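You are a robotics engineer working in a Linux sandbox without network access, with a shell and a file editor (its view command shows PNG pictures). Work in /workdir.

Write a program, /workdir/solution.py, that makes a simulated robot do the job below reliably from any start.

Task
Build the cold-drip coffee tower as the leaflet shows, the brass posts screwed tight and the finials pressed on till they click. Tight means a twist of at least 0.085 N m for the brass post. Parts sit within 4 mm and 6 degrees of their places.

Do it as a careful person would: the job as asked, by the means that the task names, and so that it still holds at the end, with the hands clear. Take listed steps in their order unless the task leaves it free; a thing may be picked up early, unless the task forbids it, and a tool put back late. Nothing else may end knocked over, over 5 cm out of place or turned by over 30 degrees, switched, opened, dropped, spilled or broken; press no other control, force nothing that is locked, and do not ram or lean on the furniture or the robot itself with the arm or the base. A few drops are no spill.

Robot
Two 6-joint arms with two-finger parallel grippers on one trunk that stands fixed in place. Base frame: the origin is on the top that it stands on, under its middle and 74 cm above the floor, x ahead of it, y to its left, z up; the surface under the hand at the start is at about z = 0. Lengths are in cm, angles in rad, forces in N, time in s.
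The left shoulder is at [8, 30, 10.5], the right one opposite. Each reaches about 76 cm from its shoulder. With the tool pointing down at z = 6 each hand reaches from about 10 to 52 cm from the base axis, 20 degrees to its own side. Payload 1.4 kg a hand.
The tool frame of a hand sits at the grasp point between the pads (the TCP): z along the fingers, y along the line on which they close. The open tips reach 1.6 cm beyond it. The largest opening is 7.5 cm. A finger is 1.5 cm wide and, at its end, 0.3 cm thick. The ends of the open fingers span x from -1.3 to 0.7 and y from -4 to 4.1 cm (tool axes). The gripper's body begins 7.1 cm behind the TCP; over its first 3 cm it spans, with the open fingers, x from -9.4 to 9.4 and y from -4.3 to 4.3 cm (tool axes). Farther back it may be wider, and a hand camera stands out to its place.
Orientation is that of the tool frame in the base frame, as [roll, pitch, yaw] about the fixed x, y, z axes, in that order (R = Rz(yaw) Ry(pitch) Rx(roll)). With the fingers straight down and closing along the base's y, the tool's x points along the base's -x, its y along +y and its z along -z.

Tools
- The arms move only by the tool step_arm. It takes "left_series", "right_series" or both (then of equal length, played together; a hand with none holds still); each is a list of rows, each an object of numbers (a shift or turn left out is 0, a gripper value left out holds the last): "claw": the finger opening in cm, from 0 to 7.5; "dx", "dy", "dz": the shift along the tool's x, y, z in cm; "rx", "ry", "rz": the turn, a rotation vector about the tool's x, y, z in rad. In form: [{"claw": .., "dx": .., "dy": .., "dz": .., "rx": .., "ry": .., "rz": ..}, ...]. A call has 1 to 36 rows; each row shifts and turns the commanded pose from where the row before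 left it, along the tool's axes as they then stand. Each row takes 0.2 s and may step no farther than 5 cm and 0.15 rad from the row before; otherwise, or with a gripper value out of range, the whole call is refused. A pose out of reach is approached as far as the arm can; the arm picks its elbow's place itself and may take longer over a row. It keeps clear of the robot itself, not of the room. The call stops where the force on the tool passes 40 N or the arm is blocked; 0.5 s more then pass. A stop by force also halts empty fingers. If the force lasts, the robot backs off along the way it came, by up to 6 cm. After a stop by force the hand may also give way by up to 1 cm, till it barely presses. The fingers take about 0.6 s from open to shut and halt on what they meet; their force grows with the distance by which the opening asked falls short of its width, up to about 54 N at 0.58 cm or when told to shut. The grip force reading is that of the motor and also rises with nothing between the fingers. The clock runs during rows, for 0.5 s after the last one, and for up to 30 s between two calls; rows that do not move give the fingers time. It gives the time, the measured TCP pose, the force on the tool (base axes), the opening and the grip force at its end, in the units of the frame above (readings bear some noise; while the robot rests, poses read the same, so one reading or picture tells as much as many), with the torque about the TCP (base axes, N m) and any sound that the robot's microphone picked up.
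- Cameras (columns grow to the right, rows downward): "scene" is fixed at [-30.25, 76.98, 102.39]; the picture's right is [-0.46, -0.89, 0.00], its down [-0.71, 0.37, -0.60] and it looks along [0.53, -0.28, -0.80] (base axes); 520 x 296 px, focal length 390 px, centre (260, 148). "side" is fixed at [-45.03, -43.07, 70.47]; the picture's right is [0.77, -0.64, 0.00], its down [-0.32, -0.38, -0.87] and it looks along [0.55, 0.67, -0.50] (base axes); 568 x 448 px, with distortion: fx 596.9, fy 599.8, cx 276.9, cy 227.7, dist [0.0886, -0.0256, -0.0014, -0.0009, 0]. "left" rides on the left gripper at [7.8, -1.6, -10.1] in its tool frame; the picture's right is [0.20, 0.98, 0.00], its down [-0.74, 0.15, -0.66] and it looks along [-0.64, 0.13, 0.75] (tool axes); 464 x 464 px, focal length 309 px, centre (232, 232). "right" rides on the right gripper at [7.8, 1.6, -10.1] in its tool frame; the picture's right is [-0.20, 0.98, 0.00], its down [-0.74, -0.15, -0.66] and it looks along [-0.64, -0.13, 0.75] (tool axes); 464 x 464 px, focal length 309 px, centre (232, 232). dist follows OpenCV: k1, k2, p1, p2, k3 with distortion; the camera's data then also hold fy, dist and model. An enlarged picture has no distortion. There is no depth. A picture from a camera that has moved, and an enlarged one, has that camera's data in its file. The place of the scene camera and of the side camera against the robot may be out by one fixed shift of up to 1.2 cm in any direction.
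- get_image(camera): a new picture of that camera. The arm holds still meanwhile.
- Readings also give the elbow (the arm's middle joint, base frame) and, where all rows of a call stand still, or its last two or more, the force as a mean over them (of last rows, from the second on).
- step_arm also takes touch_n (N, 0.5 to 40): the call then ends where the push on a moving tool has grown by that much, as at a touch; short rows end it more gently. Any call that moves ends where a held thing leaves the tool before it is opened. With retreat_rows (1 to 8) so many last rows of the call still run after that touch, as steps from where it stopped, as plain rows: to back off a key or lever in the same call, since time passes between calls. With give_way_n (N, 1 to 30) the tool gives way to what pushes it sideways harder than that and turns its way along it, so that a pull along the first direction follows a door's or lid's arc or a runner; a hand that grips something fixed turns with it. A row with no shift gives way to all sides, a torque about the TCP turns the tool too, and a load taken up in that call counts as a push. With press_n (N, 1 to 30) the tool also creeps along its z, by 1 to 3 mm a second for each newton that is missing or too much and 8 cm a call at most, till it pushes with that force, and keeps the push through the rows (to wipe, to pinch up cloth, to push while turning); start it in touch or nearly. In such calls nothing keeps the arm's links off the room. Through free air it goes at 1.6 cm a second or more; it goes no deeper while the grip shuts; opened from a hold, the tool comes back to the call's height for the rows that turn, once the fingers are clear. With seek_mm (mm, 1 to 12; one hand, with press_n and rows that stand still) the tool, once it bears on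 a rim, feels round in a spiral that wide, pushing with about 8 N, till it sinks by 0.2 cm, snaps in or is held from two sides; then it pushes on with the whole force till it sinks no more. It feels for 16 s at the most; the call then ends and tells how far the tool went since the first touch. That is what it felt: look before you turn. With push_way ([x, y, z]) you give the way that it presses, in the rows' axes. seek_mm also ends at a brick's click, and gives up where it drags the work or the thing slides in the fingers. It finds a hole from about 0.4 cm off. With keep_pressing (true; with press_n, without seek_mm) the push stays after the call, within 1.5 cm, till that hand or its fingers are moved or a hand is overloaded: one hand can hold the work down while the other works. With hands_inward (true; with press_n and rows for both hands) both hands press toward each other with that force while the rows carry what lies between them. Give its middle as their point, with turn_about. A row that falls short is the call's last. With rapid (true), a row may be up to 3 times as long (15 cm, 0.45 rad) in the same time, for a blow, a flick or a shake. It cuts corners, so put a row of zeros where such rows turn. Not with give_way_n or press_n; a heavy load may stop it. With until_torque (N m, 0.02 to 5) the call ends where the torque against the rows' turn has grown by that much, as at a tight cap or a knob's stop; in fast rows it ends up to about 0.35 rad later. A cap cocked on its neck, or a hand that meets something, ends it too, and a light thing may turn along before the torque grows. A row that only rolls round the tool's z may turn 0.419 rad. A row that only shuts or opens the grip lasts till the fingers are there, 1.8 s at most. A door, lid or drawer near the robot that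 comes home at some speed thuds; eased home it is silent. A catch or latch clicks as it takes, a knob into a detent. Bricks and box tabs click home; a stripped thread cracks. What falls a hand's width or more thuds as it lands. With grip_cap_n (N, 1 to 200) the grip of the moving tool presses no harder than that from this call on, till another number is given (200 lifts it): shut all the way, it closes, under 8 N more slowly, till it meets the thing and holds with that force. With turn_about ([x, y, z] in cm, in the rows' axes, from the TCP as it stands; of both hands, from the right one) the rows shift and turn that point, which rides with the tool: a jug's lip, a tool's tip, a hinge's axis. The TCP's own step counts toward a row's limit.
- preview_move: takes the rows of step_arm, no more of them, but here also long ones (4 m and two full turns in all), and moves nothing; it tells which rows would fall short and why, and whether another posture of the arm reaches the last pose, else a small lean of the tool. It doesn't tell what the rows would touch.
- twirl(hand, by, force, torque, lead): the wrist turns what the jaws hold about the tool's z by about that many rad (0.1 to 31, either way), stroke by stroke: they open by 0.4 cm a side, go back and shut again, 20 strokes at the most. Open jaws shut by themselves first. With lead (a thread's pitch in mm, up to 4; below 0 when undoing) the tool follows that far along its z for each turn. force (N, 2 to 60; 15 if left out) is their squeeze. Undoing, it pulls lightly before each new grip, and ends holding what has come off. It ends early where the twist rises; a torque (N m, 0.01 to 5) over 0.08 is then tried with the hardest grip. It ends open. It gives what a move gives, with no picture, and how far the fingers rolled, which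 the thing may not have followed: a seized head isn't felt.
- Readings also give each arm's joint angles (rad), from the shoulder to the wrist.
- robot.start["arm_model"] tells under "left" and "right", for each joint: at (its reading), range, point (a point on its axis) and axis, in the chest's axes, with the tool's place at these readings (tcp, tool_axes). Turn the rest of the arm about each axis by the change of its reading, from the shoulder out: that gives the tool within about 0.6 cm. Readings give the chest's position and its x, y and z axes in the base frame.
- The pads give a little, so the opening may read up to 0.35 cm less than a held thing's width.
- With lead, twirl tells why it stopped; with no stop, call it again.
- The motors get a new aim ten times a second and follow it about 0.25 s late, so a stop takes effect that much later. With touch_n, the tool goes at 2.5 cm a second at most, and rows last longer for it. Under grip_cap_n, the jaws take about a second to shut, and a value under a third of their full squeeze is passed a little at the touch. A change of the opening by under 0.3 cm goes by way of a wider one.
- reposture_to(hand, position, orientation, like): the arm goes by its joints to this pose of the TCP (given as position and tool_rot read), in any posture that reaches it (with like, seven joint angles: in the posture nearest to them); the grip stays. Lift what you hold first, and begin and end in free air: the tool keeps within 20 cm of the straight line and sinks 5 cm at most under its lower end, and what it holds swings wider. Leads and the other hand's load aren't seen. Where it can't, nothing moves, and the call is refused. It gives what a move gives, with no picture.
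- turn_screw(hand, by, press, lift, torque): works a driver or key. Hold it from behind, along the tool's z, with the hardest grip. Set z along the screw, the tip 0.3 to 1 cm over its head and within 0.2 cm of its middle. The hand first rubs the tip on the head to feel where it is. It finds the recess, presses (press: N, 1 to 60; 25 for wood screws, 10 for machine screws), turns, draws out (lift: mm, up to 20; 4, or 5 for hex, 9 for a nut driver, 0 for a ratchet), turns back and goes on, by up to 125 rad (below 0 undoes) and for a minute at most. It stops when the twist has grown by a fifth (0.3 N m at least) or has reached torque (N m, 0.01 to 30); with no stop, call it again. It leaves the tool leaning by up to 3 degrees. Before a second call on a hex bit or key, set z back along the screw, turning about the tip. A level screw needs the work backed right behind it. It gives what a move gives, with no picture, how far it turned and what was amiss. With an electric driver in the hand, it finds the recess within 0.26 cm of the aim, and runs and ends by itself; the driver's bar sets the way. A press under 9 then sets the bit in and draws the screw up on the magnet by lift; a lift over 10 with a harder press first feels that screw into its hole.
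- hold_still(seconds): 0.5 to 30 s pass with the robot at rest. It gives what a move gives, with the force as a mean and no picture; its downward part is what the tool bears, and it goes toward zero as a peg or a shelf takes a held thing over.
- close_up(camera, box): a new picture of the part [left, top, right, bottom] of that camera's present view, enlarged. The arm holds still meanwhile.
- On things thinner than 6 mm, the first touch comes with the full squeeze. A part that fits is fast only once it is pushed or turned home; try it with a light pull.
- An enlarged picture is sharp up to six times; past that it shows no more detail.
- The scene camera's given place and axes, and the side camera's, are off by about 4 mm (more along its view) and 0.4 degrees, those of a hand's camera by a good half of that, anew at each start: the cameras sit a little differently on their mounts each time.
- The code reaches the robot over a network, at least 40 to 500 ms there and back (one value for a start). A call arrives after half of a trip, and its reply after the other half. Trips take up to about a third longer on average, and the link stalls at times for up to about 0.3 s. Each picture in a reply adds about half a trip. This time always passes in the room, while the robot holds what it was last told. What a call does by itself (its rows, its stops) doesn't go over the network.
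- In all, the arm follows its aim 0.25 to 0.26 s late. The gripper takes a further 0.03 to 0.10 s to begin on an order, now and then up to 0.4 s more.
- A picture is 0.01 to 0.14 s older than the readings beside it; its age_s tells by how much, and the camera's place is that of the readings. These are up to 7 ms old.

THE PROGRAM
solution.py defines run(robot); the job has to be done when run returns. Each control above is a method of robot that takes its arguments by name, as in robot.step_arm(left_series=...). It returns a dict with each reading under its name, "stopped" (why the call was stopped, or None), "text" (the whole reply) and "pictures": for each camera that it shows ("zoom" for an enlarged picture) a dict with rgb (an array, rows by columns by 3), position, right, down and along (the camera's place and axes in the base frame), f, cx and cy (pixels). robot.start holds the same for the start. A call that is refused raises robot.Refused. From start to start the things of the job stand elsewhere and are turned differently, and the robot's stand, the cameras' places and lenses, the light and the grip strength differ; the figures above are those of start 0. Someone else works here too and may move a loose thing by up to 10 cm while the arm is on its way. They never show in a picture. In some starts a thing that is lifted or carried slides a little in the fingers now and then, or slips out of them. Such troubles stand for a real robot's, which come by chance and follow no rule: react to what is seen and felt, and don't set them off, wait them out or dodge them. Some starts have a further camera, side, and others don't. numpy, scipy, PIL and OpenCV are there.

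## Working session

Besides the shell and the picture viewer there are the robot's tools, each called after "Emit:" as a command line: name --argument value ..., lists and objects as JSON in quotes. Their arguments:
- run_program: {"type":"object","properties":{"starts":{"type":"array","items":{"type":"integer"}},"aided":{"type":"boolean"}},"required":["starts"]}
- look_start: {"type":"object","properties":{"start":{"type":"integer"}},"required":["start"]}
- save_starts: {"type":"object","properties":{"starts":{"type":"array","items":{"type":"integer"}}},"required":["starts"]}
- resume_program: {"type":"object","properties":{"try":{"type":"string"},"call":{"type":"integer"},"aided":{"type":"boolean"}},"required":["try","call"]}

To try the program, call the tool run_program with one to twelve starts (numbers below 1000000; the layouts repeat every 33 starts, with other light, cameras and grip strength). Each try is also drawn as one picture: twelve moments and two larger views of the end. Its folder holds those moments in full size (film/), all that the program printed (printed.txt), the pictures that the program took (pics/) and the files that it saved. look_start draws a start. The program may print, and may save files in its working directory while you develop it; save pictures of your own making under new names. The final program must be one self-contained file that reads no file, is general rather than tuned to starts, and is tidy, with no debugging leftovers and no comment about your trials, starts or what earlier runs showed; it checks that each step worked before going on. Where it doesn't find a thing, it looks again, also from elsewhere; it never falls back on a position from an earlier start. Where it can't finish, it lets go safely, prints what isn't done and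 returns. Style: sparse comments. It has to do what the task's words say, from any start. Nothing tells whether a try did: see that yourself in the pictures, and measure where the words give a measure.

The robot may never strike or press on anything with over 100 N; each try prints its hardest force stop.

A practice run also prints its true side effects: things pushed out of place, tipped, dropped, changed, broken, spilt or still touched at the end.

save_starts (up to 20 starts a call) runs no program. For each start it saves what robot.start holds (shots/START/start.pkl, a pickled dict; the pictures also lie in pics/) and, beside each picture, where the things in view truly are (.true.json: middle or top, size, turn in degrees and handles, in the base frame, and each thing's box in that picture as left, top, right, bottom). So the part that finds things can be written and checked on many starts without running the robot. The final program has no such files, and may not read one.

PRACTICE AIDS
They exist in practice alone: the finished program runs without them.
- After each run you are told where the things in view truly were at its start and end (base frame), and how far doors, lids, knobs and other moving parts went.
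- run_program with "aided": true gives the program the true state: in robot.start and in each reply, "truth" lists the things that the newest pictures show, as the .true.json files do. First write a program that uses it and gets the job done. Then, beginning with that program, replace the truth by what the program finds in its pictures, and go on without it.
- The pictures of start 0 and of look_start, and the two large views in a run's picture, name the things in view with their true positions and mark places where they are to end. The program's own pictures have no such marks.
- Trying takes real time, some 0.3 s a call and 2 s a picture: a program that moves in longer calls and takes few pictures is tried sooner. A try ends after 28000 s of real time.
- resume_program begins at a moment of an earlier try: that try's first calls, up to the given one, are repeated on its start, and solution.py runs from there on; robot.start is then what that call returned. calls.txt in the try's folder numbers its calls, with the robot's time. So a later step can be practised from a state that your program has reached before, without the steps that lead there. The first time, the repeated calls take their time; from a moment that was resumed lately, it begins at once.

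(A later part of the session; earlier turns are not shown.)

View /workdir/my/mont0.png

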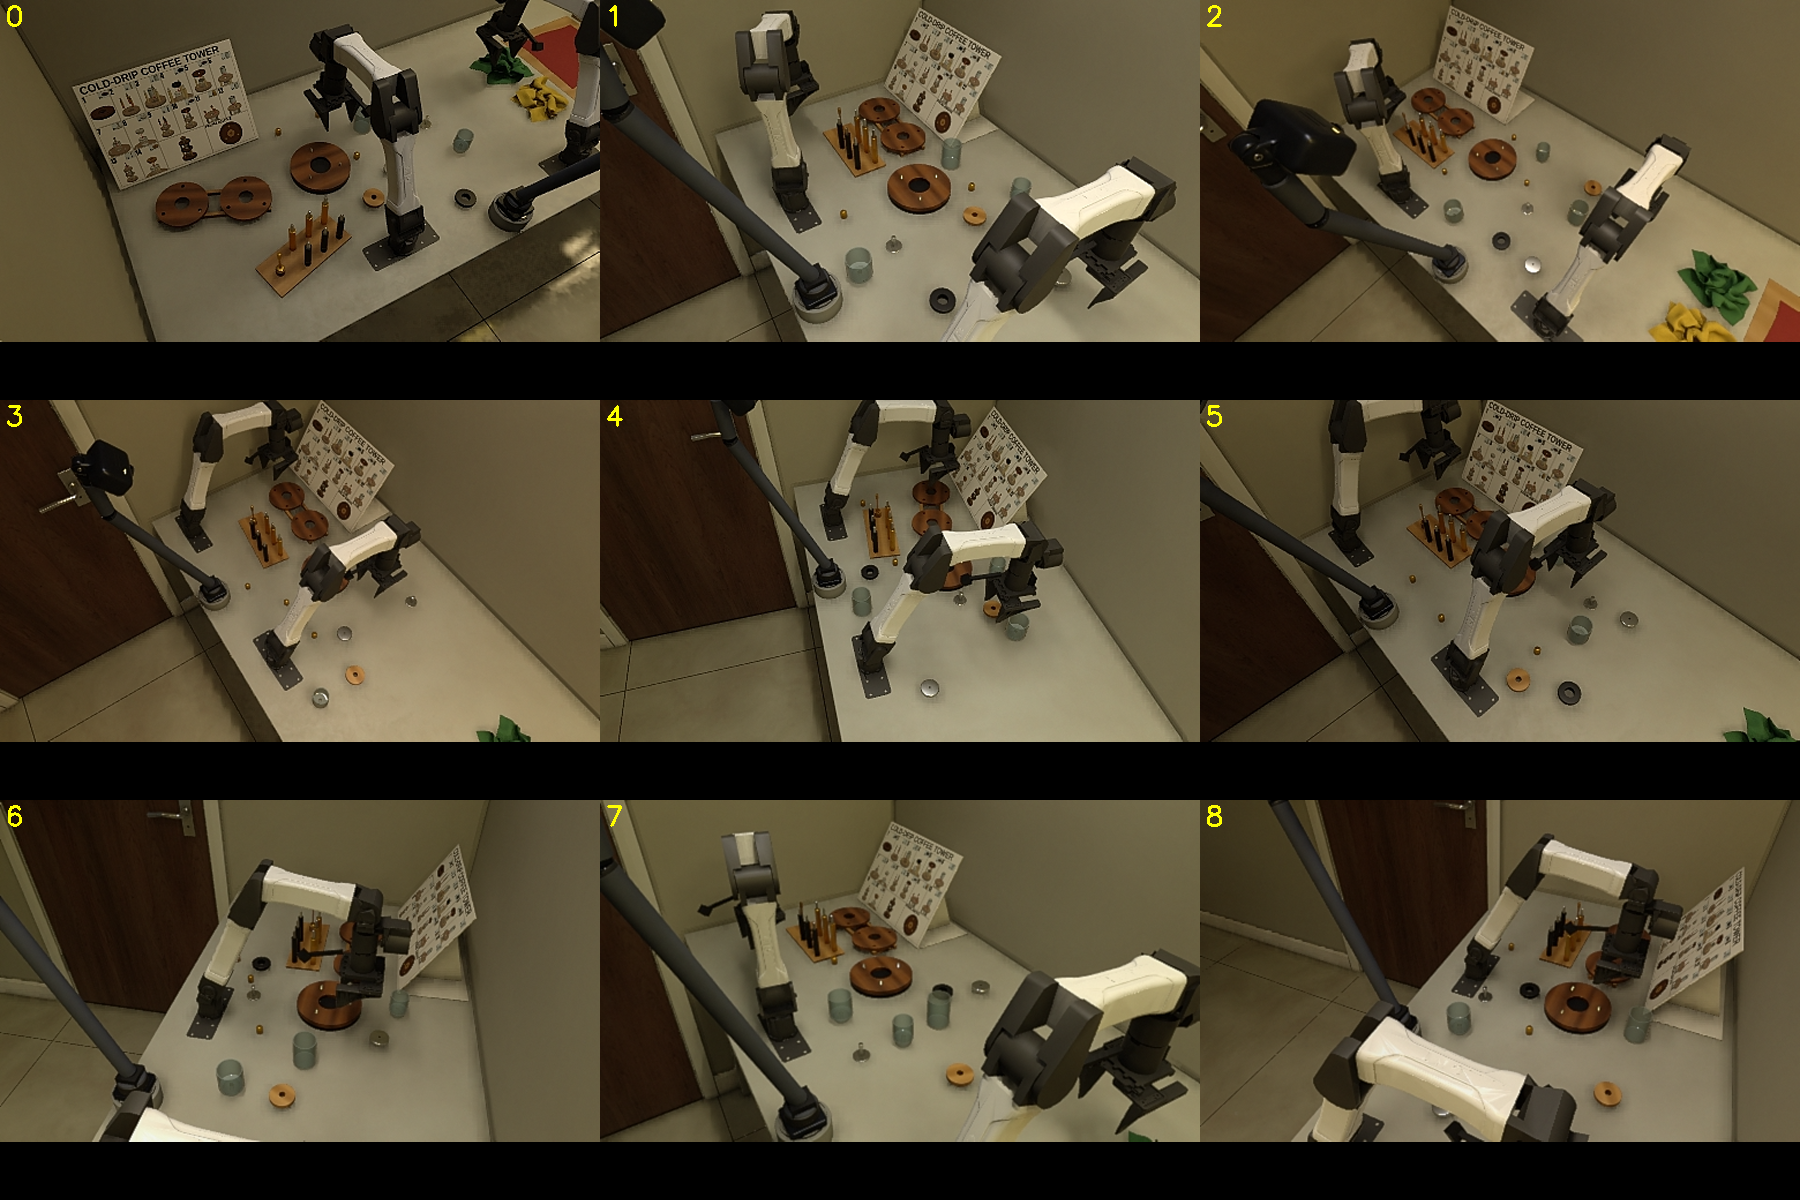

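View /workdir/my/mont1.png

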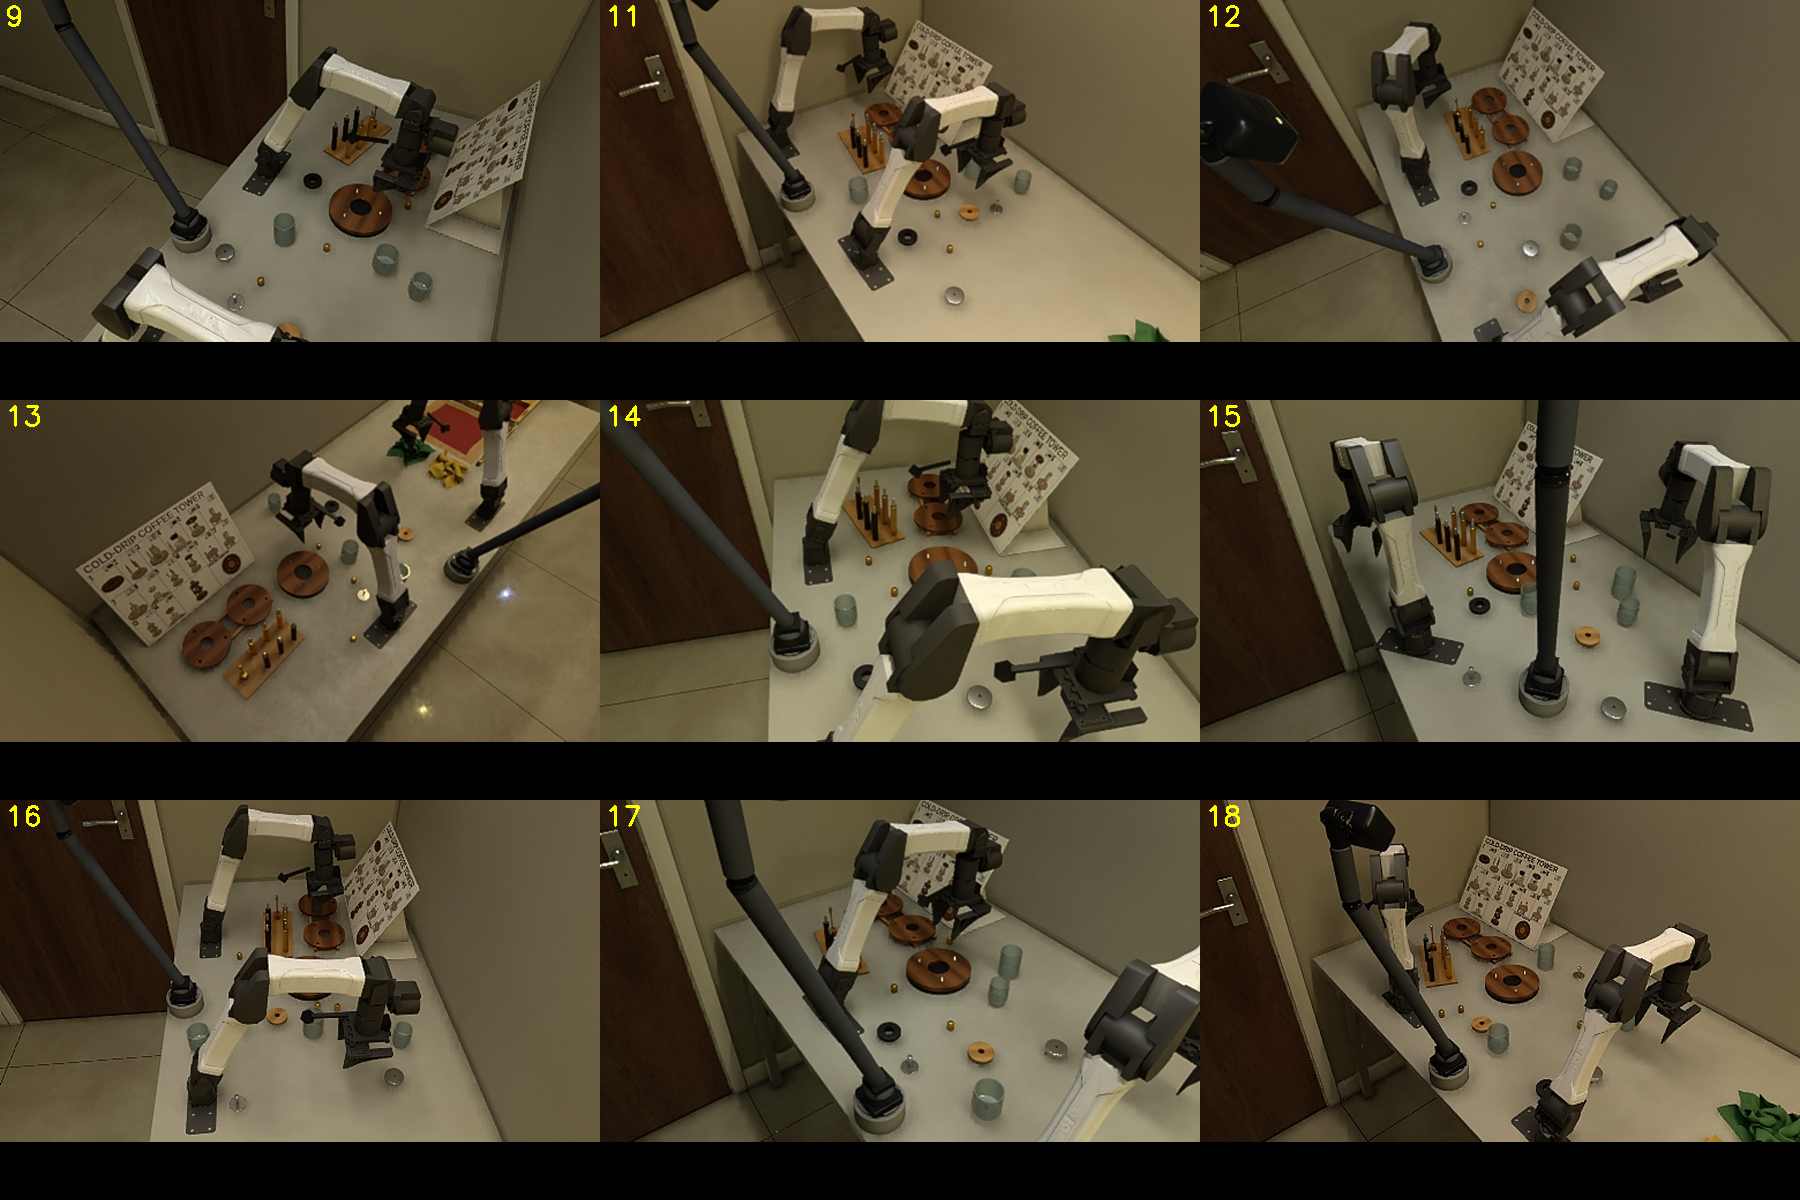

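View /workdir/runs/003_start1/pics/000_scene.png

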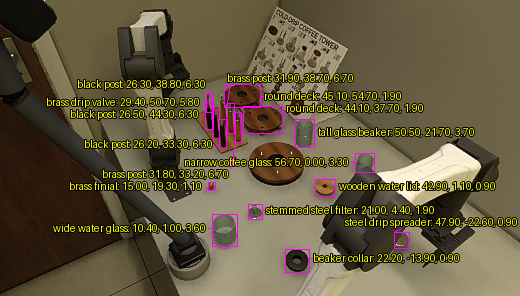

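```bash
cd /workdir; cat > solution.py <<'E'
import numpy as np
from PIL import Image
def run(robot):
    print([a for a in dir(robot) if not a.startswith('_')])
    print(robot.start.keys())
    if 'truth' in robot.start: print(robot.start['truth'])
    boxes={'a':[60,30,230,170],'b':[62,55,130,125],'c':[110,45,175,115],'d':[150,35,220,105],'e':[75,100,145,168],'f':[125,85,190,150],'g':[160,70,228,138],
      'rack':[215,165,315,260],'decks':[130,140,245,205],'base':[245,115,310,175]}
    for k,b in boxes.items():
        r=robot.close_up(camera='scene',box=b)
        p=r['pictures']['zoom']
        print(k,r['time_s'] if 'time_s' in r else None,{a:(v if a!='rgb' else v.shape) for a,v in p.items()})
        Image.fromarray(p['rgb']).save(f'z_{k}.png')
    print(r['text'])
E
```

```text
(no output)
```

Emit:
run_program --starts '[0]' --aided true

```text
start 0: the program ran to its end; ended at 5 s after 10 calls; force stops 0; side effects: none; picture: runs/004_start0/film.png
truly, at the start (base frame, cm): tall glass beaker middle [45.0, 17.7, 3.7], turned -52.0 degrees; beaker collar middle [9.2, 7.0, 0.9], turned -1.0 degrees; narrow coffee glass middle [24.2, -3.6, 3.3], turned 74.0 degrees; stemmed steel filter middle [36.9, -0.5, 1.9], turned -89.0 degrees; steel drip spreader middle [26.6, 19.1, 0.9], turned -132.0 degrees; wide water glass middle [34.6, 8.7, 3.6], turned -28.0 degrees; wooden water lid middle [20.7, 29.1, 0.9], turned 51.0 degrees; brass drip valve middle [13.1, 60.9, 5.8], turned -75.0 degrees; round deck middle [36.1, 60.1, 1.9], turned -111.0 degrees; round deck middle [42.1, 76.0, 1.9], turned -111.0 degrees; black post middle [14.9, 43.3, 6.3], turned -75.0 degrees; black post middle [13.5, 48.6, 6.3], turned -75.0 degrees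; black post middle [12.1, 53.9, 6.3], turned -75.0 degrees; brass post middle [20.3, 44.8, 6.7], turned -75.0 degrees; brass finial middle [35.5, 25.3, 1.1], turned -102.0 degrees; brass post middle [18.9, 50.1, 6.7], turned -75.0 degrees
truly, at the end (base frame, cm): tall glass beaker middle [45.0, 17.7, 3.7], turned -52.0 degrees; beaker collar middle [9.2, 7.0, 0.9], turned -1.0 degrees; narrow coffee glass middle [24.2, -3.6, 3.3], turned 74.0 degrees; stemmed steel filter middle [36.9, -0.5, 1.9], turned -89.0 degrees; steel drip spreader middle [26.6, 19.1, 0.9], turned -132.0 degrees; wide water glass middle [34.6, 8.7, 3.6], turned -28.0 degrees; wooden water lid middle [20.7, 29.1, 0.9], turned 51.0 degrees; brass drip valve middle [13.1, 60.9, 5.8], turned -75.0 degrees; round deck middle [36.1, 60.1, 1.9], turned -111.0 degrees; round deck middle [42.1, 76.0, 1.9], turned -111.0 degrees; black post middle [14.9, 43.3, 6.3], turned -75.0 degrees; black post middle [13.5, 48.6, 6.3], turned -75.0 degrees; black post middle [12.1, 53.9, 6.3], turned -75.0 degrees; brass post middle [20.3, 44.8, 6.7], turned -75.0 degrees; brass finial middle [35.5, 25.3, 1.1], turned -102.0 degrees; brass post middle [18.9, 50.1, 6.7], turned -75.0 degrees
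824.3, 'cx': 503.1, 'cy': 249.5, 'age_s': 0.016, 'rgb': (296, 520, 3)}
b None {'position': array([-30.25,  76.98, 102.39]), 'right': array([-0.4649, -0.8854,  0.    ]), 'down': array([-0.7104,  0.373 , -0.5969]), 'along': array([ 0.5285, -0.2775, -0.8023]), 'f': 1648.5, 'cx': 953.5, 'cy': 393.3, 'age_s': 0.034, 'rgb': (296, 520, 3)}
c None {'position': array([-30.25,  76.98, 102.39]), 'right': array([-0.4649, -0.8854,  0.    ]), 'down': array([-0.7104,  0.373 , -0.5969]), 'along': array([ 0.5285, -0.2775, -0.8023]), 'f': 1648.5, 'cx': 756.9, 'cy': 435.5, 'age_s': 0.025, 'rgb': (296, 520, 3)}
d None {'position': array([-30.25,  76.98, 102.39]), 'right': array([-0.4649, -0.8854,  0.    ]), 'down': array([-0.7104,  0.373 , -0.5969]), 'along': array([ 0.5285, -0.2775, -0.8023]), 'f': 1648.5, 'cx': 577.1, 'cy': 477.8, 'age_s': 0.023, 'rgb': (296, 520, 3)}
e None {'position': array([-30.25,  76.98, 102.39]), 'right': array([-0.4649, -0.8854,  0.    ]), 'down': array([-0.7104,  0.373 , -0.5969]), 'along': array([ 0.5285, -0.2775, -0.8023]), 'f': 1697.0, 'cx': 912.9, 'cy': 208.9, 'age_s': 0.044, 'rgb': (296, 520, 3)}
f None {'position': array([-30.25,  76.98, 102.39]), 'right': array([-0.4649, -0.8854,  0.    ]), 'down': array([-0.7104,  0.373 , -0.5969]), 'along': array([ 0.5285, -0.2775, -0.8023]), 'f': 1775.4, 'cx': 726.8, 'cy': 286.9, 'age_s': 0.032, 'rgb': (296, 520, 3)}
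g None {'position': array([-30.25,  76.98, 102.39]), 'right': array([-0.4649, -0.8854,  0.    ]), 'down': array([-0.7104,  0.373 , -0.5969]), 'along': array([ 0.5285, -0.2775, -0.8023]), 'f': 1697.0, 'cx': 547.3, 'cy': 339.5, 'age_s': 0.03, 'rgb': (296, 520, 3)}
rack None {'position': array([-30.25,  76.98, 102.39]), 'right': array([-0.4649, -0.8854,  0.    ]), 'down': array([-0.7104,  0.373 , -0.5969]), 'along': array([ 0.5285, -0.2775, -0.8023]), 'f': 1214.7, 'cx': 244.4, 'cy': -53.0, 'age_s': 0.027, 'rgb': (296, 520, 3)}
decks None {'position': array([-30.25,  76.98, 102.39]), 'right': array([-0.4649, -0.8854,  0.    ]), 'down': array([-0.7104,  0.373 , -0.5969]), 'along': array([ 0.5285, -0.2775, -0.8023]), 'f': 1762.8, 'cx': 587.8, 'cy': 37.2, 'age_s': 0.028, 'rgb': (296, 520, 3)}
base None {'position': array([-30.25,  76.98, 102.39]), 'right': array([-0.4649, -0.8854,  0.    ]), 'down': array([-0.7104,  0.373 , -0.5969]), 'along': array([ 0.5285, -0.2775, -0.8023]), 'f': 1923.3, 'cx': 173.7, 'cy': 162.8, 'age_s': 0.03, 'rgb': (296, 520, 3)}
4.93 times; it has an f, cx and cy of its own
```

```bash
cd /workdir; ls -R runs/004_start0; head -c 3000 runs/004_start0/printed.txt; cat runs/004_start0/calls.txt; cd runs/004_start0; python3 -c "
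from PIL import Image
import glob
fs=[glob.glob('**/z_%s.png'%k,recursive=True)[0] for k in 'bcdefg']
M=Image.new('RGB',(3*700,2*620))
for i,f in enumerate(fs):
    im=Image.open(f); im=im.crop((92,0,428,296)).resize((700,617),Image.LANCZOS)
    M.paste(im,(i%3*700,i//3*620))
M.save('/workdir/my/leaf.png')
"
```

```text
runs/004_start0:
calls.txt
film
film.png
pics
printed.txt
solution.py
z_a.png
z_b.png
z_base.png
z_c.png
z_d.png
z_decks.png
z_e.png
z_f.png
z_g.png
z_rack.png

runs/004_start0/film:
00_0s.png
01_0s.png
02_0s.png
03_0s.png
04_0s.png
05_0s.png
06_5s.png
07_5s.png
08_5s.png
09_5s.png
10_5s.png
11_5s.png

runs/004_start0/pics:
000_left.json
000_left.png
000_right.json
000_right.png
000_scene.json
000_scene.png
000_side.json
000_side.png
001_zoom.json
001_zoom.png
002_zoom.json
002_zoom.png
003_zoom.json
003_zoom.png
004_zoom.json
004_zoom.png
005_zoom.json
005_zoom.png
006_zoom.json
006_zoom.png
007_zoom.json
007_zoom.png
008_zoom.json
008_zoom.png
009_zoom.json
009_zoom.png
010_zoom.json
010_zoom.png
['Refused', 'start']
dict_keys(['stopped', 'text', 'time_s', 'left_position', 'left_tool_rot', 'left_contact_force', 'left_wrist_torque', 'left_width', 'left_finger_force', 'left_joint angles', 'left_elbow', 'right_position', 'right_tool_rot', 'right_contact_force', 'right_wrist_torque', 'right_width', 'right_finger_force', 'right_joint angles', 'right_elbow', 'chest position', 'chest axes', 'truth', 'pictures', 'arm_model'])
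[{'name': 'tall glass beaker', 'centre': [45.0, 17.7, 3.7], 'size': [5.6, 5.6, 7.4], 'yaw': -52.0, 'tilt': 0, 'foot_top_z': [0.0, 7.4]}, {'name': 'beaker collar', 'centre': [9.2, 7.0, 0.9], 'size': [5.6, 5.6, 1.7], 'yaw': -1.0, 'tilt': 0, 'foot_top_z': [0.0, 1.7]}, {'name': 'narrow coffee glass', 'centre': [24.2, -3.6, 3.3], 'size': [4.8, 4.8, 6.6], 'yaw': 74.0, 'tilt': 0, 'foot_top_z': [0.0, 6.6]}, {'name': 'stemmed steel filter', 'centre': [36.9, -0.5, 1.9], 'size': [4.0, 4.0, 3.7], 'yaw': -89.0, 'tilt': 0, 'foot_top_z': [0.0, 3.7]}, {'name': 'steel drip spreader', 'centre': [26.6, 19.1, 0.9], 'size': [4.8, 4.8, 1.7], 'yaw': -132.0, 'tilt': 0, 'foot_top_z': [0.0, 1.7]}, {'name': 'wide water glass', 'centre': [34.6, 8.7, 3.6], 'size': [5.8, 5.8, 7.2], 'yaw': -28.0, 'tilt': 0, 'foot_top_z': [0.0, 7.2]}, {'name': 'wooden water lid', 'centre': [20.7, 29.1, 0.9], 'size': [5.8, 5.8, 1.7], 'yaw': 51.0, 'tilt': 0, 'foot_top_z': [0.0, 1.7]}, {'name': 'brass drip valve', 'centre': [13.1, 60.9, 5.8], 'size': [1.8, 1.8, 9.4], 'yaw': -75.0, 'tilt': 0, 'foot_top_z': [1.1, 10.5]}, {'name': 'round deck', 'centre': [36.1, 60.1, 1.9], 'size': [14.0, 14.0, 1.0], 'yaw': -111.0, 'tilt': 0, 'foot_top_z': [1.4, 2.4]}, {'name': 'round deck', 'centre': [42.1, 76.0, 1.9], 'size': [14.0, 14.0, 1.0], 'yaw': -111.0, 'tilt': 0, 'foot_top_z': [1.4, 2.4]}, {'name': 'black post', 'centre': [14.9, 43.3, 6.3], 'size': [1.7, 1.7, 11.0], 'yaw': -75.0, 'tilt': 0, 'foot_top_z': [0.8, 11.8]}, {'name': 'black post', 'centre': [13.5, 48.6, 6.3], 'size': [1.7, 1.7, 11.0], 'yaw': -75.0, 'tilt': 0, 'foot_top_z': [0.8, 11.8]}, {'name': 'black post', 'centre': [12.1, 53.9, 6.3], 'size': [1.7, 1.7, 11.0], 'yaw': -75.0, 'tilt': 0, 'foot_top_z': [0.8, 11.8]}, {'name': 'brass post', 'centre': [20.3, 44.8, 6.7], 'size':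 [1.7, 1.7, 11.8], 'yaw': -75.0, 'tilt': 0, 'foot_top_z': [0.8, 12.6]}, {'name': 'brass finial', 'centre': [35.5, 25.3, 1.1], 'size': [1.8, 1.8, 2.2], 'yaw': -102.0, 'tilt': 0, 'foot_top_z': [0.0, 2.2]}, {'name': 'brass post', 'centre': [18.9, 50.1, 6.7], 'size': [1.7, 1.7, 11.8], 'yaw': -75.0, 'tilt': 0, 'foot_top_z': [0.8, 12.6]}]
a None {'position': array([-30.25,  76.98, 102.39]), 'right': array([-0.4649, -0.8854,  0.    ]), 'down': array([-0.7104,  0.373 , -0.5969]), 'along': array([ 0.5285, -0.2775, -0.8023]), 'f': 824.3, 'cx': 503.1, 'cy': 249.5, 'age_s': 0.016, 'rgb': (296, 520, 3)}
b None {'position': array([-30.25,  76.98, 102.39]), 'right': array([-0.4649, -0.8854,  0.    ]), 'down': array([-0.7104,  0.373 , -0.5969]), 'along': array([ 0.5285, -0.21 0.2 s close_up
2 0.7 s close_up
3 1.2 s close_up
4 1.7 s close_up
5 2.2 s close_up
6 2.7 s close_up
7 3.2 s close_up
8 3.8 s close_up
9 4.2 s close_up
10 4.7 s close_up
```

View /workdir/my/leaf.png

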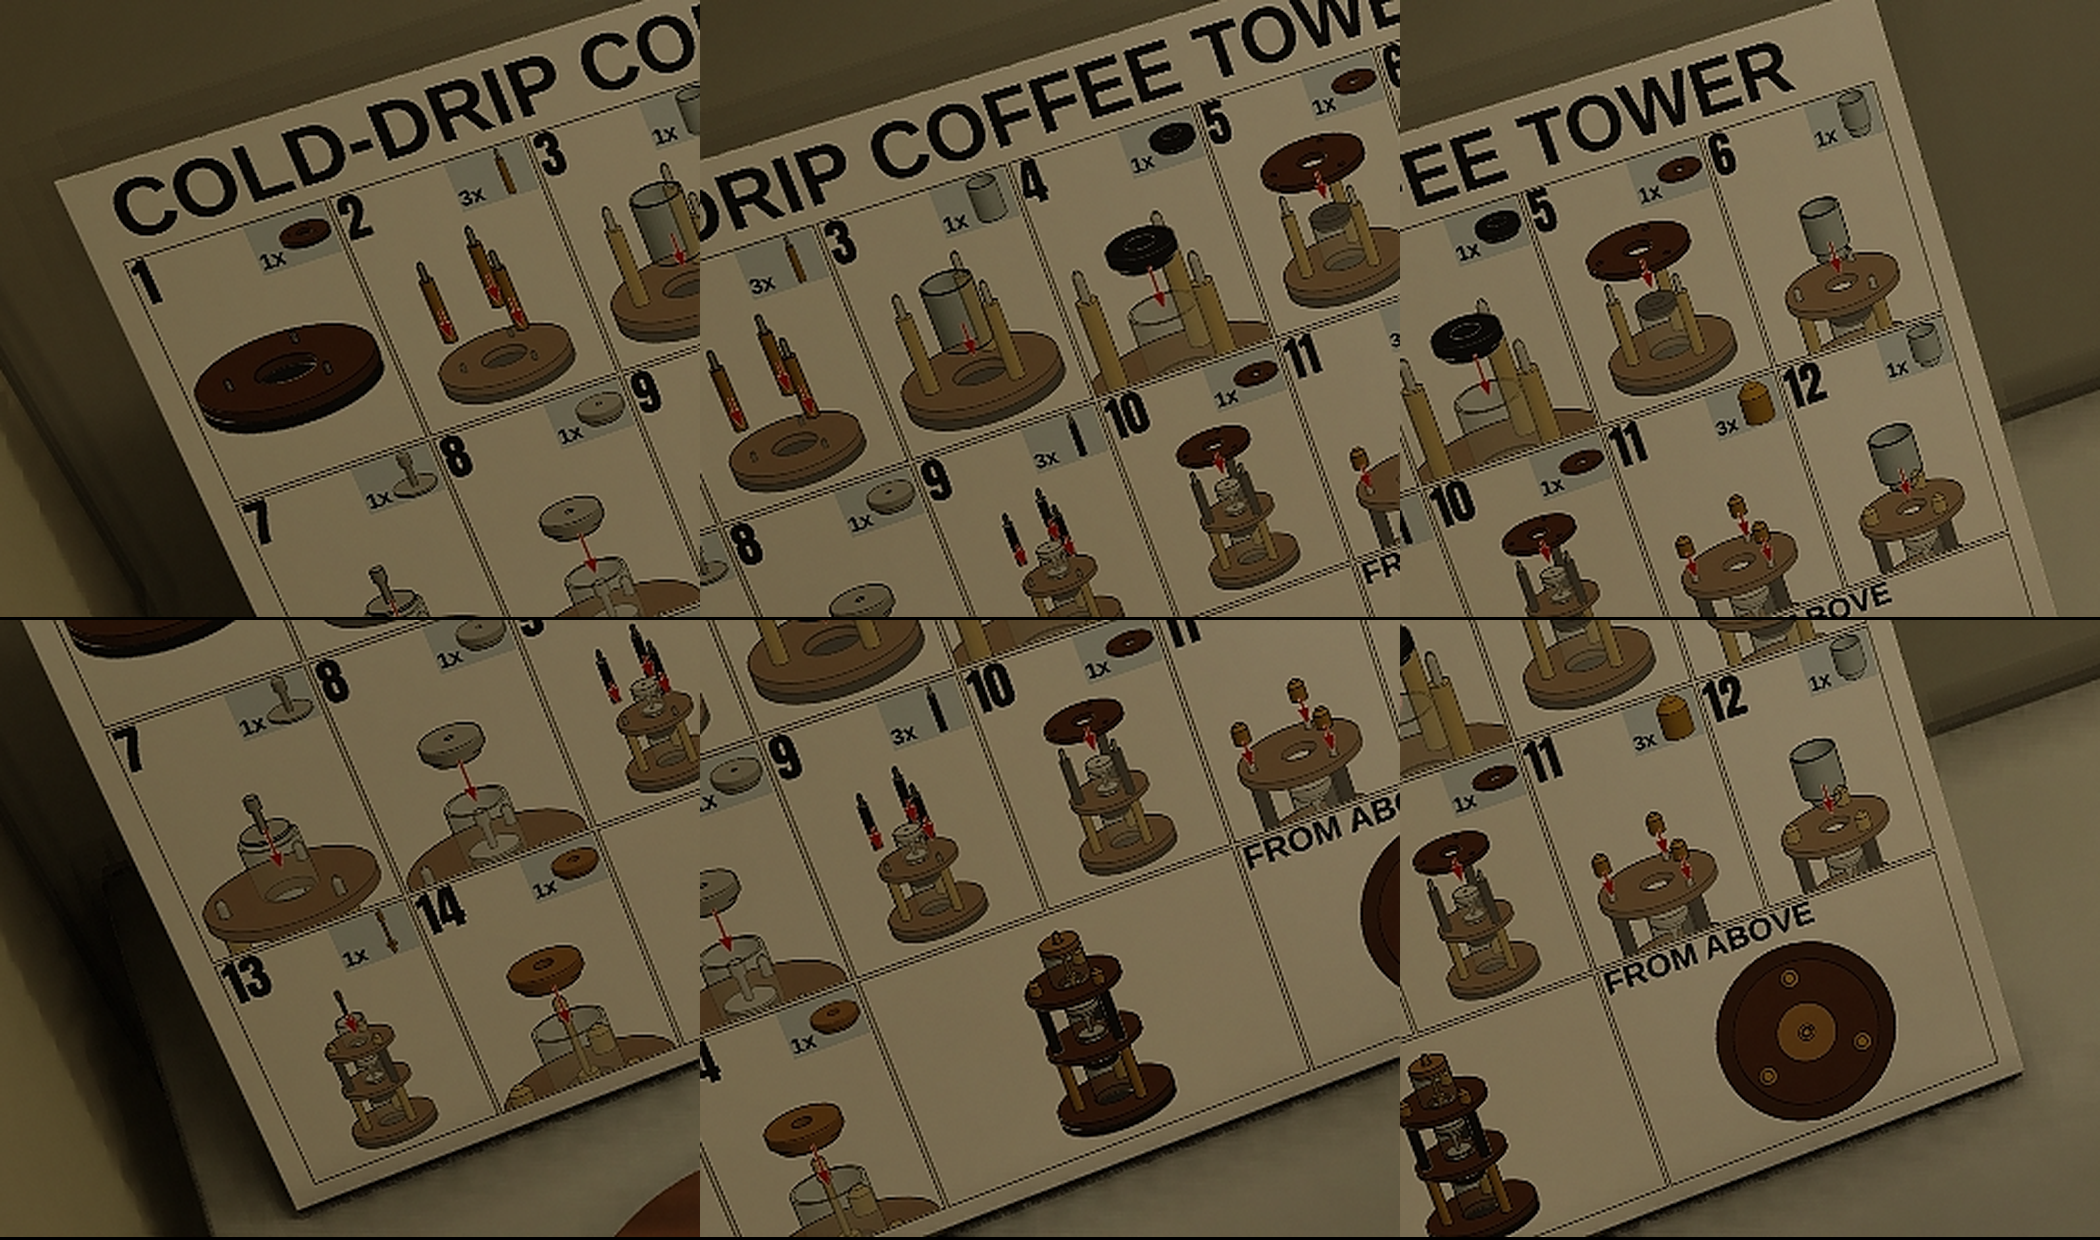

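View /workdir/runs/004_start0/film.png

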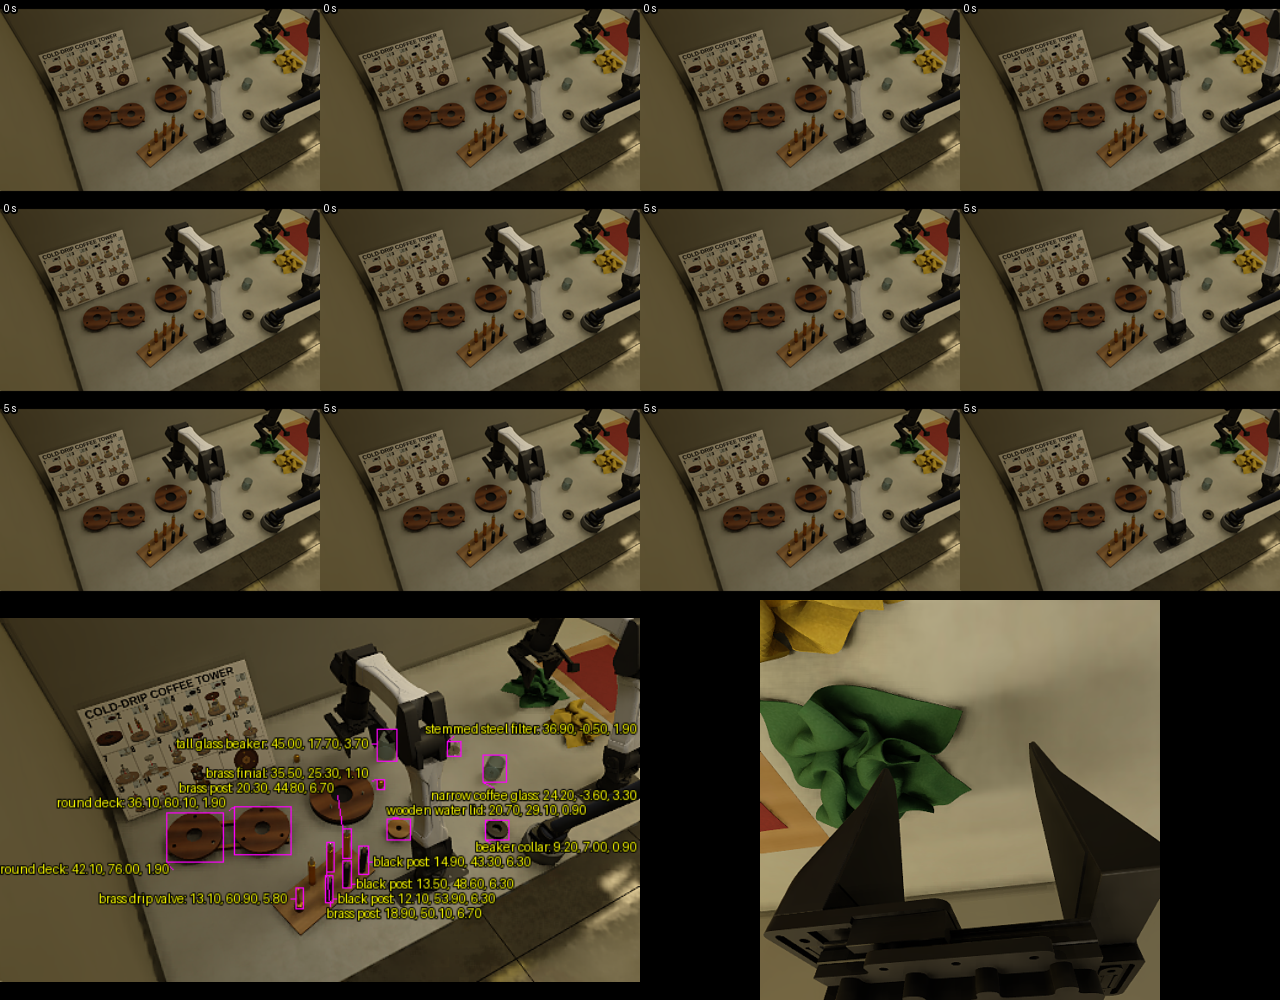

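```bash
cd /workdir; cat > my/lay.py <<'E'
import json,glob,numpy as np
from PIL import Image, ImageDraw
ids=[i for i in list(range(33))+[43] if i!=10]
allt={}
for i in ids:
    T={}
    for f in glob.glob(f'shots/{i}/pics/*.true.json'):
        for t in json.load(open(f))['things']:
            T[(t['name'],tuple(t['centre']))]=t
    allt[i]=list(T.values())
    s={}
    for t in allt[i]: s.setdefault(t['name'],[]).append(t['centre'][:2])
    print(i,len(T),' '.join(f"{k.split()[-1][:4] if 'post' not in k and 'glass' not in k.split()[-1] else k[:5]}:"+','.join(f'({x:.0f} {y:.0f})' for x,y in v) for k,v in s.items()))
json.dump(allt,open('my/layouts.json','w'))
print(set(t['name'] for v in allt.values() for t in v))
print(set((t['name'],tuple(t['size']),tuple(t['foot_top_z']),t['tilt']) for v in allt.values() for t in v))
E
python3 my/lay.py; cd runs/004_start0; python3 -c "
from PIL import Image
M=Image.new('RGB',(1560,1776))
for i,k in enumerate(['rack','decks']):
    im=Image.open('z_%s.png'%k).resize((1560,888),Image.LANCZOS)
    M.paste(im,(0,i*888))
M.resize((1040,1184)).save('/workdir/my/a.png')
"
```

```text
0 16 beak:(45 18) coll:(9 7) narro:(24 -4) filt:(37 -0) spre:(27 19) wide :(35 9) lid:(21 29) valv:(13 61) deck:(36 60),(42 76) black:(15 43),(14 49),(12 54) brass:(20 45),(19 50) fini:(36 25)
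1 16 beak:(50 22) coll:(22 -14) narro:(57 0) filt:(21 4) spre:(48 -23) wide :(10 1) lid:(43 1) valv:(29 51) deck:(44 38),(45 55) black:(26 33),(26 39),(26 44) brass:(32 33),(32 39) fini:(15 19)
2 16 beak:(37 -18) coll:(15 -6) narro:(49 4) filt:(30 -5) spre:(16 -18) wide :(12 11) lid:(50 -16) valv:(26 50) deck:(40 40),(41 56) black:(22 32),(22 38),(23 44) brass:(28 32),(28 38) fini:(22 26)
3 16 beak:(54 -12) coll:(19 -23) narro:(10 -48) filt:(54 -38) spre:(28 -35) wide :(52 -23) lid:(23 -48) valv:(27 20) deck:(43 7),(44 24) black:(22 3),(23 9),(23 14) brass:(28 3),(28 8) fini:(19 -15)
4 16 beak:(8 -11) coll:(13 2) narro:(51 -9) filt:(37 -16) spre:(19 -42) wide :(48 -32) lid:(45 -22) valv:(22 28) deck:(39 18),(44 34) black:(17 11),(18 16),(18 22) brass:(23 10),(23 15) fini:(22 4)
5 16 beak:(52 -19) coll:(23 -50) narro:(50 -10) filt:(47 -37) spre:(50 -48) wide :(36 -42) lid:(16 -40) valv:(29 20) deck:(44 6),(43 23) black:(27 3),(26 8),(26 14) brass:(32 3),(32 8) fini:(13 4)
6 16 beak:(33 18) coll:(14 51) narro:(54 38) filt:(16 38) spre:(50 27) wide :(19 7) lid:(30 6) valv:(26 72) deck:(42 54),(42 72) black:(24 54),(24 60),(24 65) brass:(29 54),(29 60) fini:(13 44)
7 16 beak:(39 14) coll:(47 22) narro:(28 12) filt:(18 13) spre:(57 19) wide :(20 27) lid:(33 -3) valv:(29 74) deck:(44 56),(44 72) black:(26 57),(26 62),(26 68) brass:(32 57),(32 62) fini:(11 40)
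8 16 beak:(52 24) coll:(23 28) narro:(38 -15) filt:(12 22) spre:(19 -13) wide :(12 8) lid:(50 4) valv:(26 63) deck:(41 46),(43 63) black:(23 46),(23 51),(23 57) brass:(28 46),(28 51) fini:(11 45)
9 16 beak:(22 10) coll:(20 31) narro:(57 10) filt:(20 -11) spre:(11 -1) wide :(48 12) lid:(34 -13) valv:(28 63) deck:(44 45),(44 62) black:(20 47),(22 52),(24 58) brass:(26 45),(27 51) fini:(48 35)
11 16 beak:(52 -19) coll:(19 -30) narro:(59 -33) filt:(48 -35) spre:(19 -52) wide :(16 -10) lid:(40 -32) valv:(30 19) deck:(44 6),(44 23) black:(24 2),(25 7),(26 13) brass:(30 1),(31 7) fini:(27 -40)
12 16 beak:(39 -11) coll:(19 19) narro:(58 -3) filt:(14 10) spre:(27 -8) wide :(52 8) lid:(19 -21) valv:(29 50) deck:(43 35),(43 52) black:(25 33),(26 38),(26 44) brass:(31 32),(31 38) fini:(11 49)
13 16 beak:(30 21) coll:(49 8) narro:(64 23) filt:(17 29) spre:(35 -2) wide :(13 18) lid:(22 0) valv:(26 72) deck:(41 57),(40 74) black:(23 55),(23 60),(23 66) brass:(29 55),(29 61) fini:(40 25)
14 16 beak:(42 -2) coll:(14 -10) narro:(11 6) filt:(51 -14) spre:(34 -18) wide :(52 6) lid:(32 -2) deck:(41 39),(43 56) black:(22 34),(21 39),(19 44) brass:(28 35),(26 40) fini:(48 16),(19 25)
15 16 beak:(38 -15) coll:(22 20) narro:(27 -16) filt:(0 15) spre:(0 -14) wide :(24 7) lid:(18 -7) valv:(53 45) deck:(56 22),(67 35) black:(40 33),(43 37),(47 42) brass:(44 29),(48 34) fini:(36 -3)
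16 16 beak:(35 -13) coll:(15 -9) narro:(58 -19) filt:(15 -33) spre:(54 -30) wide :(5 -16) lid:(26 -8) valv:(29 38) deck:(44 26),(44 43) black:(25 21),(25 26),(26 32) brass:(30 20),(31 26) fini:(43 -6)
17 16 beak:(52 16) coll:(13 16) narro:(41 10) filt:(11 6) spre:(40 -10) wide :(17 -12) lid:(26 -1) valv:(22 58) deck:(42 46),(42 63) black:(16 48),(18 53) brass:(20 41),(23 52) fini:(48 36),(26 10)
18 16 beak:(52 18) coll:(15 -20) narro:(49 -18) filt:(57 7) spre:(28 -24) wide :(15 -1) lid:(17 8) valv:(29 49) deck:(44 36),(44 53) black:(18 35),(21 40),(23 45) brass:(23 32),(26 37) fini:(12 20)
19 16 beak:(55 -14) coll:(28 -28) narro:(28 -35) filt:(62 -42) spre:(14 -45) wide :(36 -32) lid:(29 -55) valv:(24 20) deck:(42 10),(40 27) black:(21 3),(21 9),(21 14) brass:(26 3),(27 8) fini:(22 -23)
20 16 beak:(64 -6) coll:(13 10) narro:(24 -10) filt:(31 1) spre:(6 -14) wide :(47 -5) lid:(10 -5) valv:(29 54) deck:(44 36),(44 53) black:(27 36),(26 42),(26 47) brass:(32 37),(32 42) fini:(13 18)
21 16 beak:(51 -17) coll:(15 -13) narro:(36 -50) filt:(5 -44) spre:(30 -24) wide :(33 -35) lid:(45 -33) valv:(24 27) deck:(39 13),(39 30) black:(22 10),(21 15),(21 21) brass:(27 10),(27 16) fini:(13 -21)
22 16 beak:(19 -21) coll:(17 21) narro:(60 -4) filt:(27 1) spre:(32 -27) wide :(45 -5) lid:(34 -14) valv:(24 50) deck:(42 41),(40 58) black:(18 33),(19 38),(20 44) brass:(24 32),(25 37) fini:(50 29)
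23 16 beak:(52 14) coll:(37 -9) narro:(50 0) filt:(21 17) spre:(12 -10) wide :(28 -1) lid:(28 -18) valv:(27 49) deck:(43 35),(42 52) black:(18 34),(20 39),(22 44) brass:(24 32),(26 37) fini:(21 25)
24 16 beak:(39 -0) coll:(38 -27) narro:(56 8) filt:(32 -12) spre:(18 15) wide :(17 -3) lid:(18 -12) valv:(28 52) deck:(44 38),(44 55) black:(20 36),(22 41),(24 46) brass:(25 34),(27 39) fini:(48 -4)
25 16 beak:(45 2) coll:(22 21) narro:(40 13) filt:(22 0) spre:(24 11) wide :(50 20) lid:(6 9) valv:(19 59) deck:(44 46),(44 63) black:(26 43),(23 47),(20 52) brass:(31 46),(28 50) fini:(15 36)
26 16 beak:(52 -40) coll:(6 -10) narro:(45 -11) filt:(31 -36) spre:(49 -26) wide :(37 -49) lid:(18 -39) valv:(24 25) deck:(39 9),(39 26) black:(21 8),(21 13),(21 18) brass:(26 7),(26 13) fini:(14 -4)
27 16 beak:(58 -14) coll:(19 -30) narro:(49 -46) filt:(24 -21) spre:(42 -35) wide :(32 -29) lid:(22 -53) valv:(18 10) deck:(38 11),(35 28) black:(10 -6),(12 -1),(13 4) brass:(16 -8),(17 -2) fini:(50 -27)
28 16 beak:(34 -13) coll:(19 12) narro:(61 5) filt:(34 -3) spre:(15 3) wide :(42 -8) lid:(58 29) valv:(25 62) deck:(43 49),(42 66) black:(24 44),(24 50),(23 55) brass:(30 45),(29 50) fini:(23 36)
29 16 beak:(25 -37) coll:(51 -20) narro:(56 -36) filt:(24 -8) spre:(30 -26) wide :(43 -30) lid:(20 -52) valv:(24 22) deck:(40 10),(40 27) black:(23 4),(22 10),(22 16) brass:(29 5),(28 10) fini:(9 -3)
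30 16 beak:(48 -24) coll:(58 3) narro:(62 14) filt:(14 -14) spre:(24 3) wide :(12 5) lid:(26 -15) valv:(25 50) deck:(44 37),(45 54) black:(22 32),(22 38),(22 44) brass:(28 33),(28 38) fini:(22 9)
31 16 beak:(38 -13) coll:(23 -1) narro:(55 -10) filt:(55 2) spre:(28 -20) wide :(33 -4) lid:(10 -4) valv:(29 49) deck:(44 36),(44 53) black:(26 31),(26 37),(26 42) brass:(32 32),(32 37) fini:(12 43)
32 16 beak:(2 -15) coll:(62 -24) filt:(45 -20) spre:(22 -15) wide :(21 -44) lid:(38 -18) valv:(23 29) deck:(43 20),(42 37) black:(20 11),(20 17),(20 22) brass:(26 11),(26 17),(26 22) fini:(22 0)
43 16 beak:(11 11) coll:(51 34) narro:(40 13) filt:(21 39) spre:(58 13) wide :(30 7) lid:(21 22) valv:(28 69) deck:(44 56),(44 73) black:(26 51),(26 57),(26 62) brass:(32 51),(32 57) fini:(15 38)
{'black post', 'narrow coffee glass', 'round deck', 'brass post', 'wooden water lid', 'steel drip spreader', 'wide water glass', 'tall glass beaker', 'beaker collar', 'brass finial', 'stemmed steel filter', 'brass drip valve'}
{('wide water glass', (5.8, 5.8, 7.2), (0.0, 7.2), 0), ('black post', (1.7, 1.7, 11.0), (0.8, 11.8), 0), ('steel drip spreader', (4.8, 4.8, 1.7), (0.0, 1.7), 0), ('stemmed steel filter', (4.0, 4.0, 3.7), (0.0, 3.7), 0), ('tall glass beaker', (5.6, 5.6, 7.4), (0.0, 7.4), 0), ('round deck', (14.0, 14.0, 1.0), (1.4, 2.4), 0), ('wooden water lid', (5.8, 5.8, 1.7), (0.0, 1.7), 0), ('brass drip valve', (1.8, 1.8, 9.4), (1.1, 10.5), 0), ('brass post', (1.7, 1.7, 11.8), (0.8, 12.6), 0), ('narrow coffee glass', (4.8, 4.8, 6.6), (0.0, 6.6), 0), ('brass finial', (1.8, 1.8, 2.2), (0.0, 2.2), 0), ('beaker collar', (5.6, 5.6, 1.7), (0.0, 1.7), 0)}
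```

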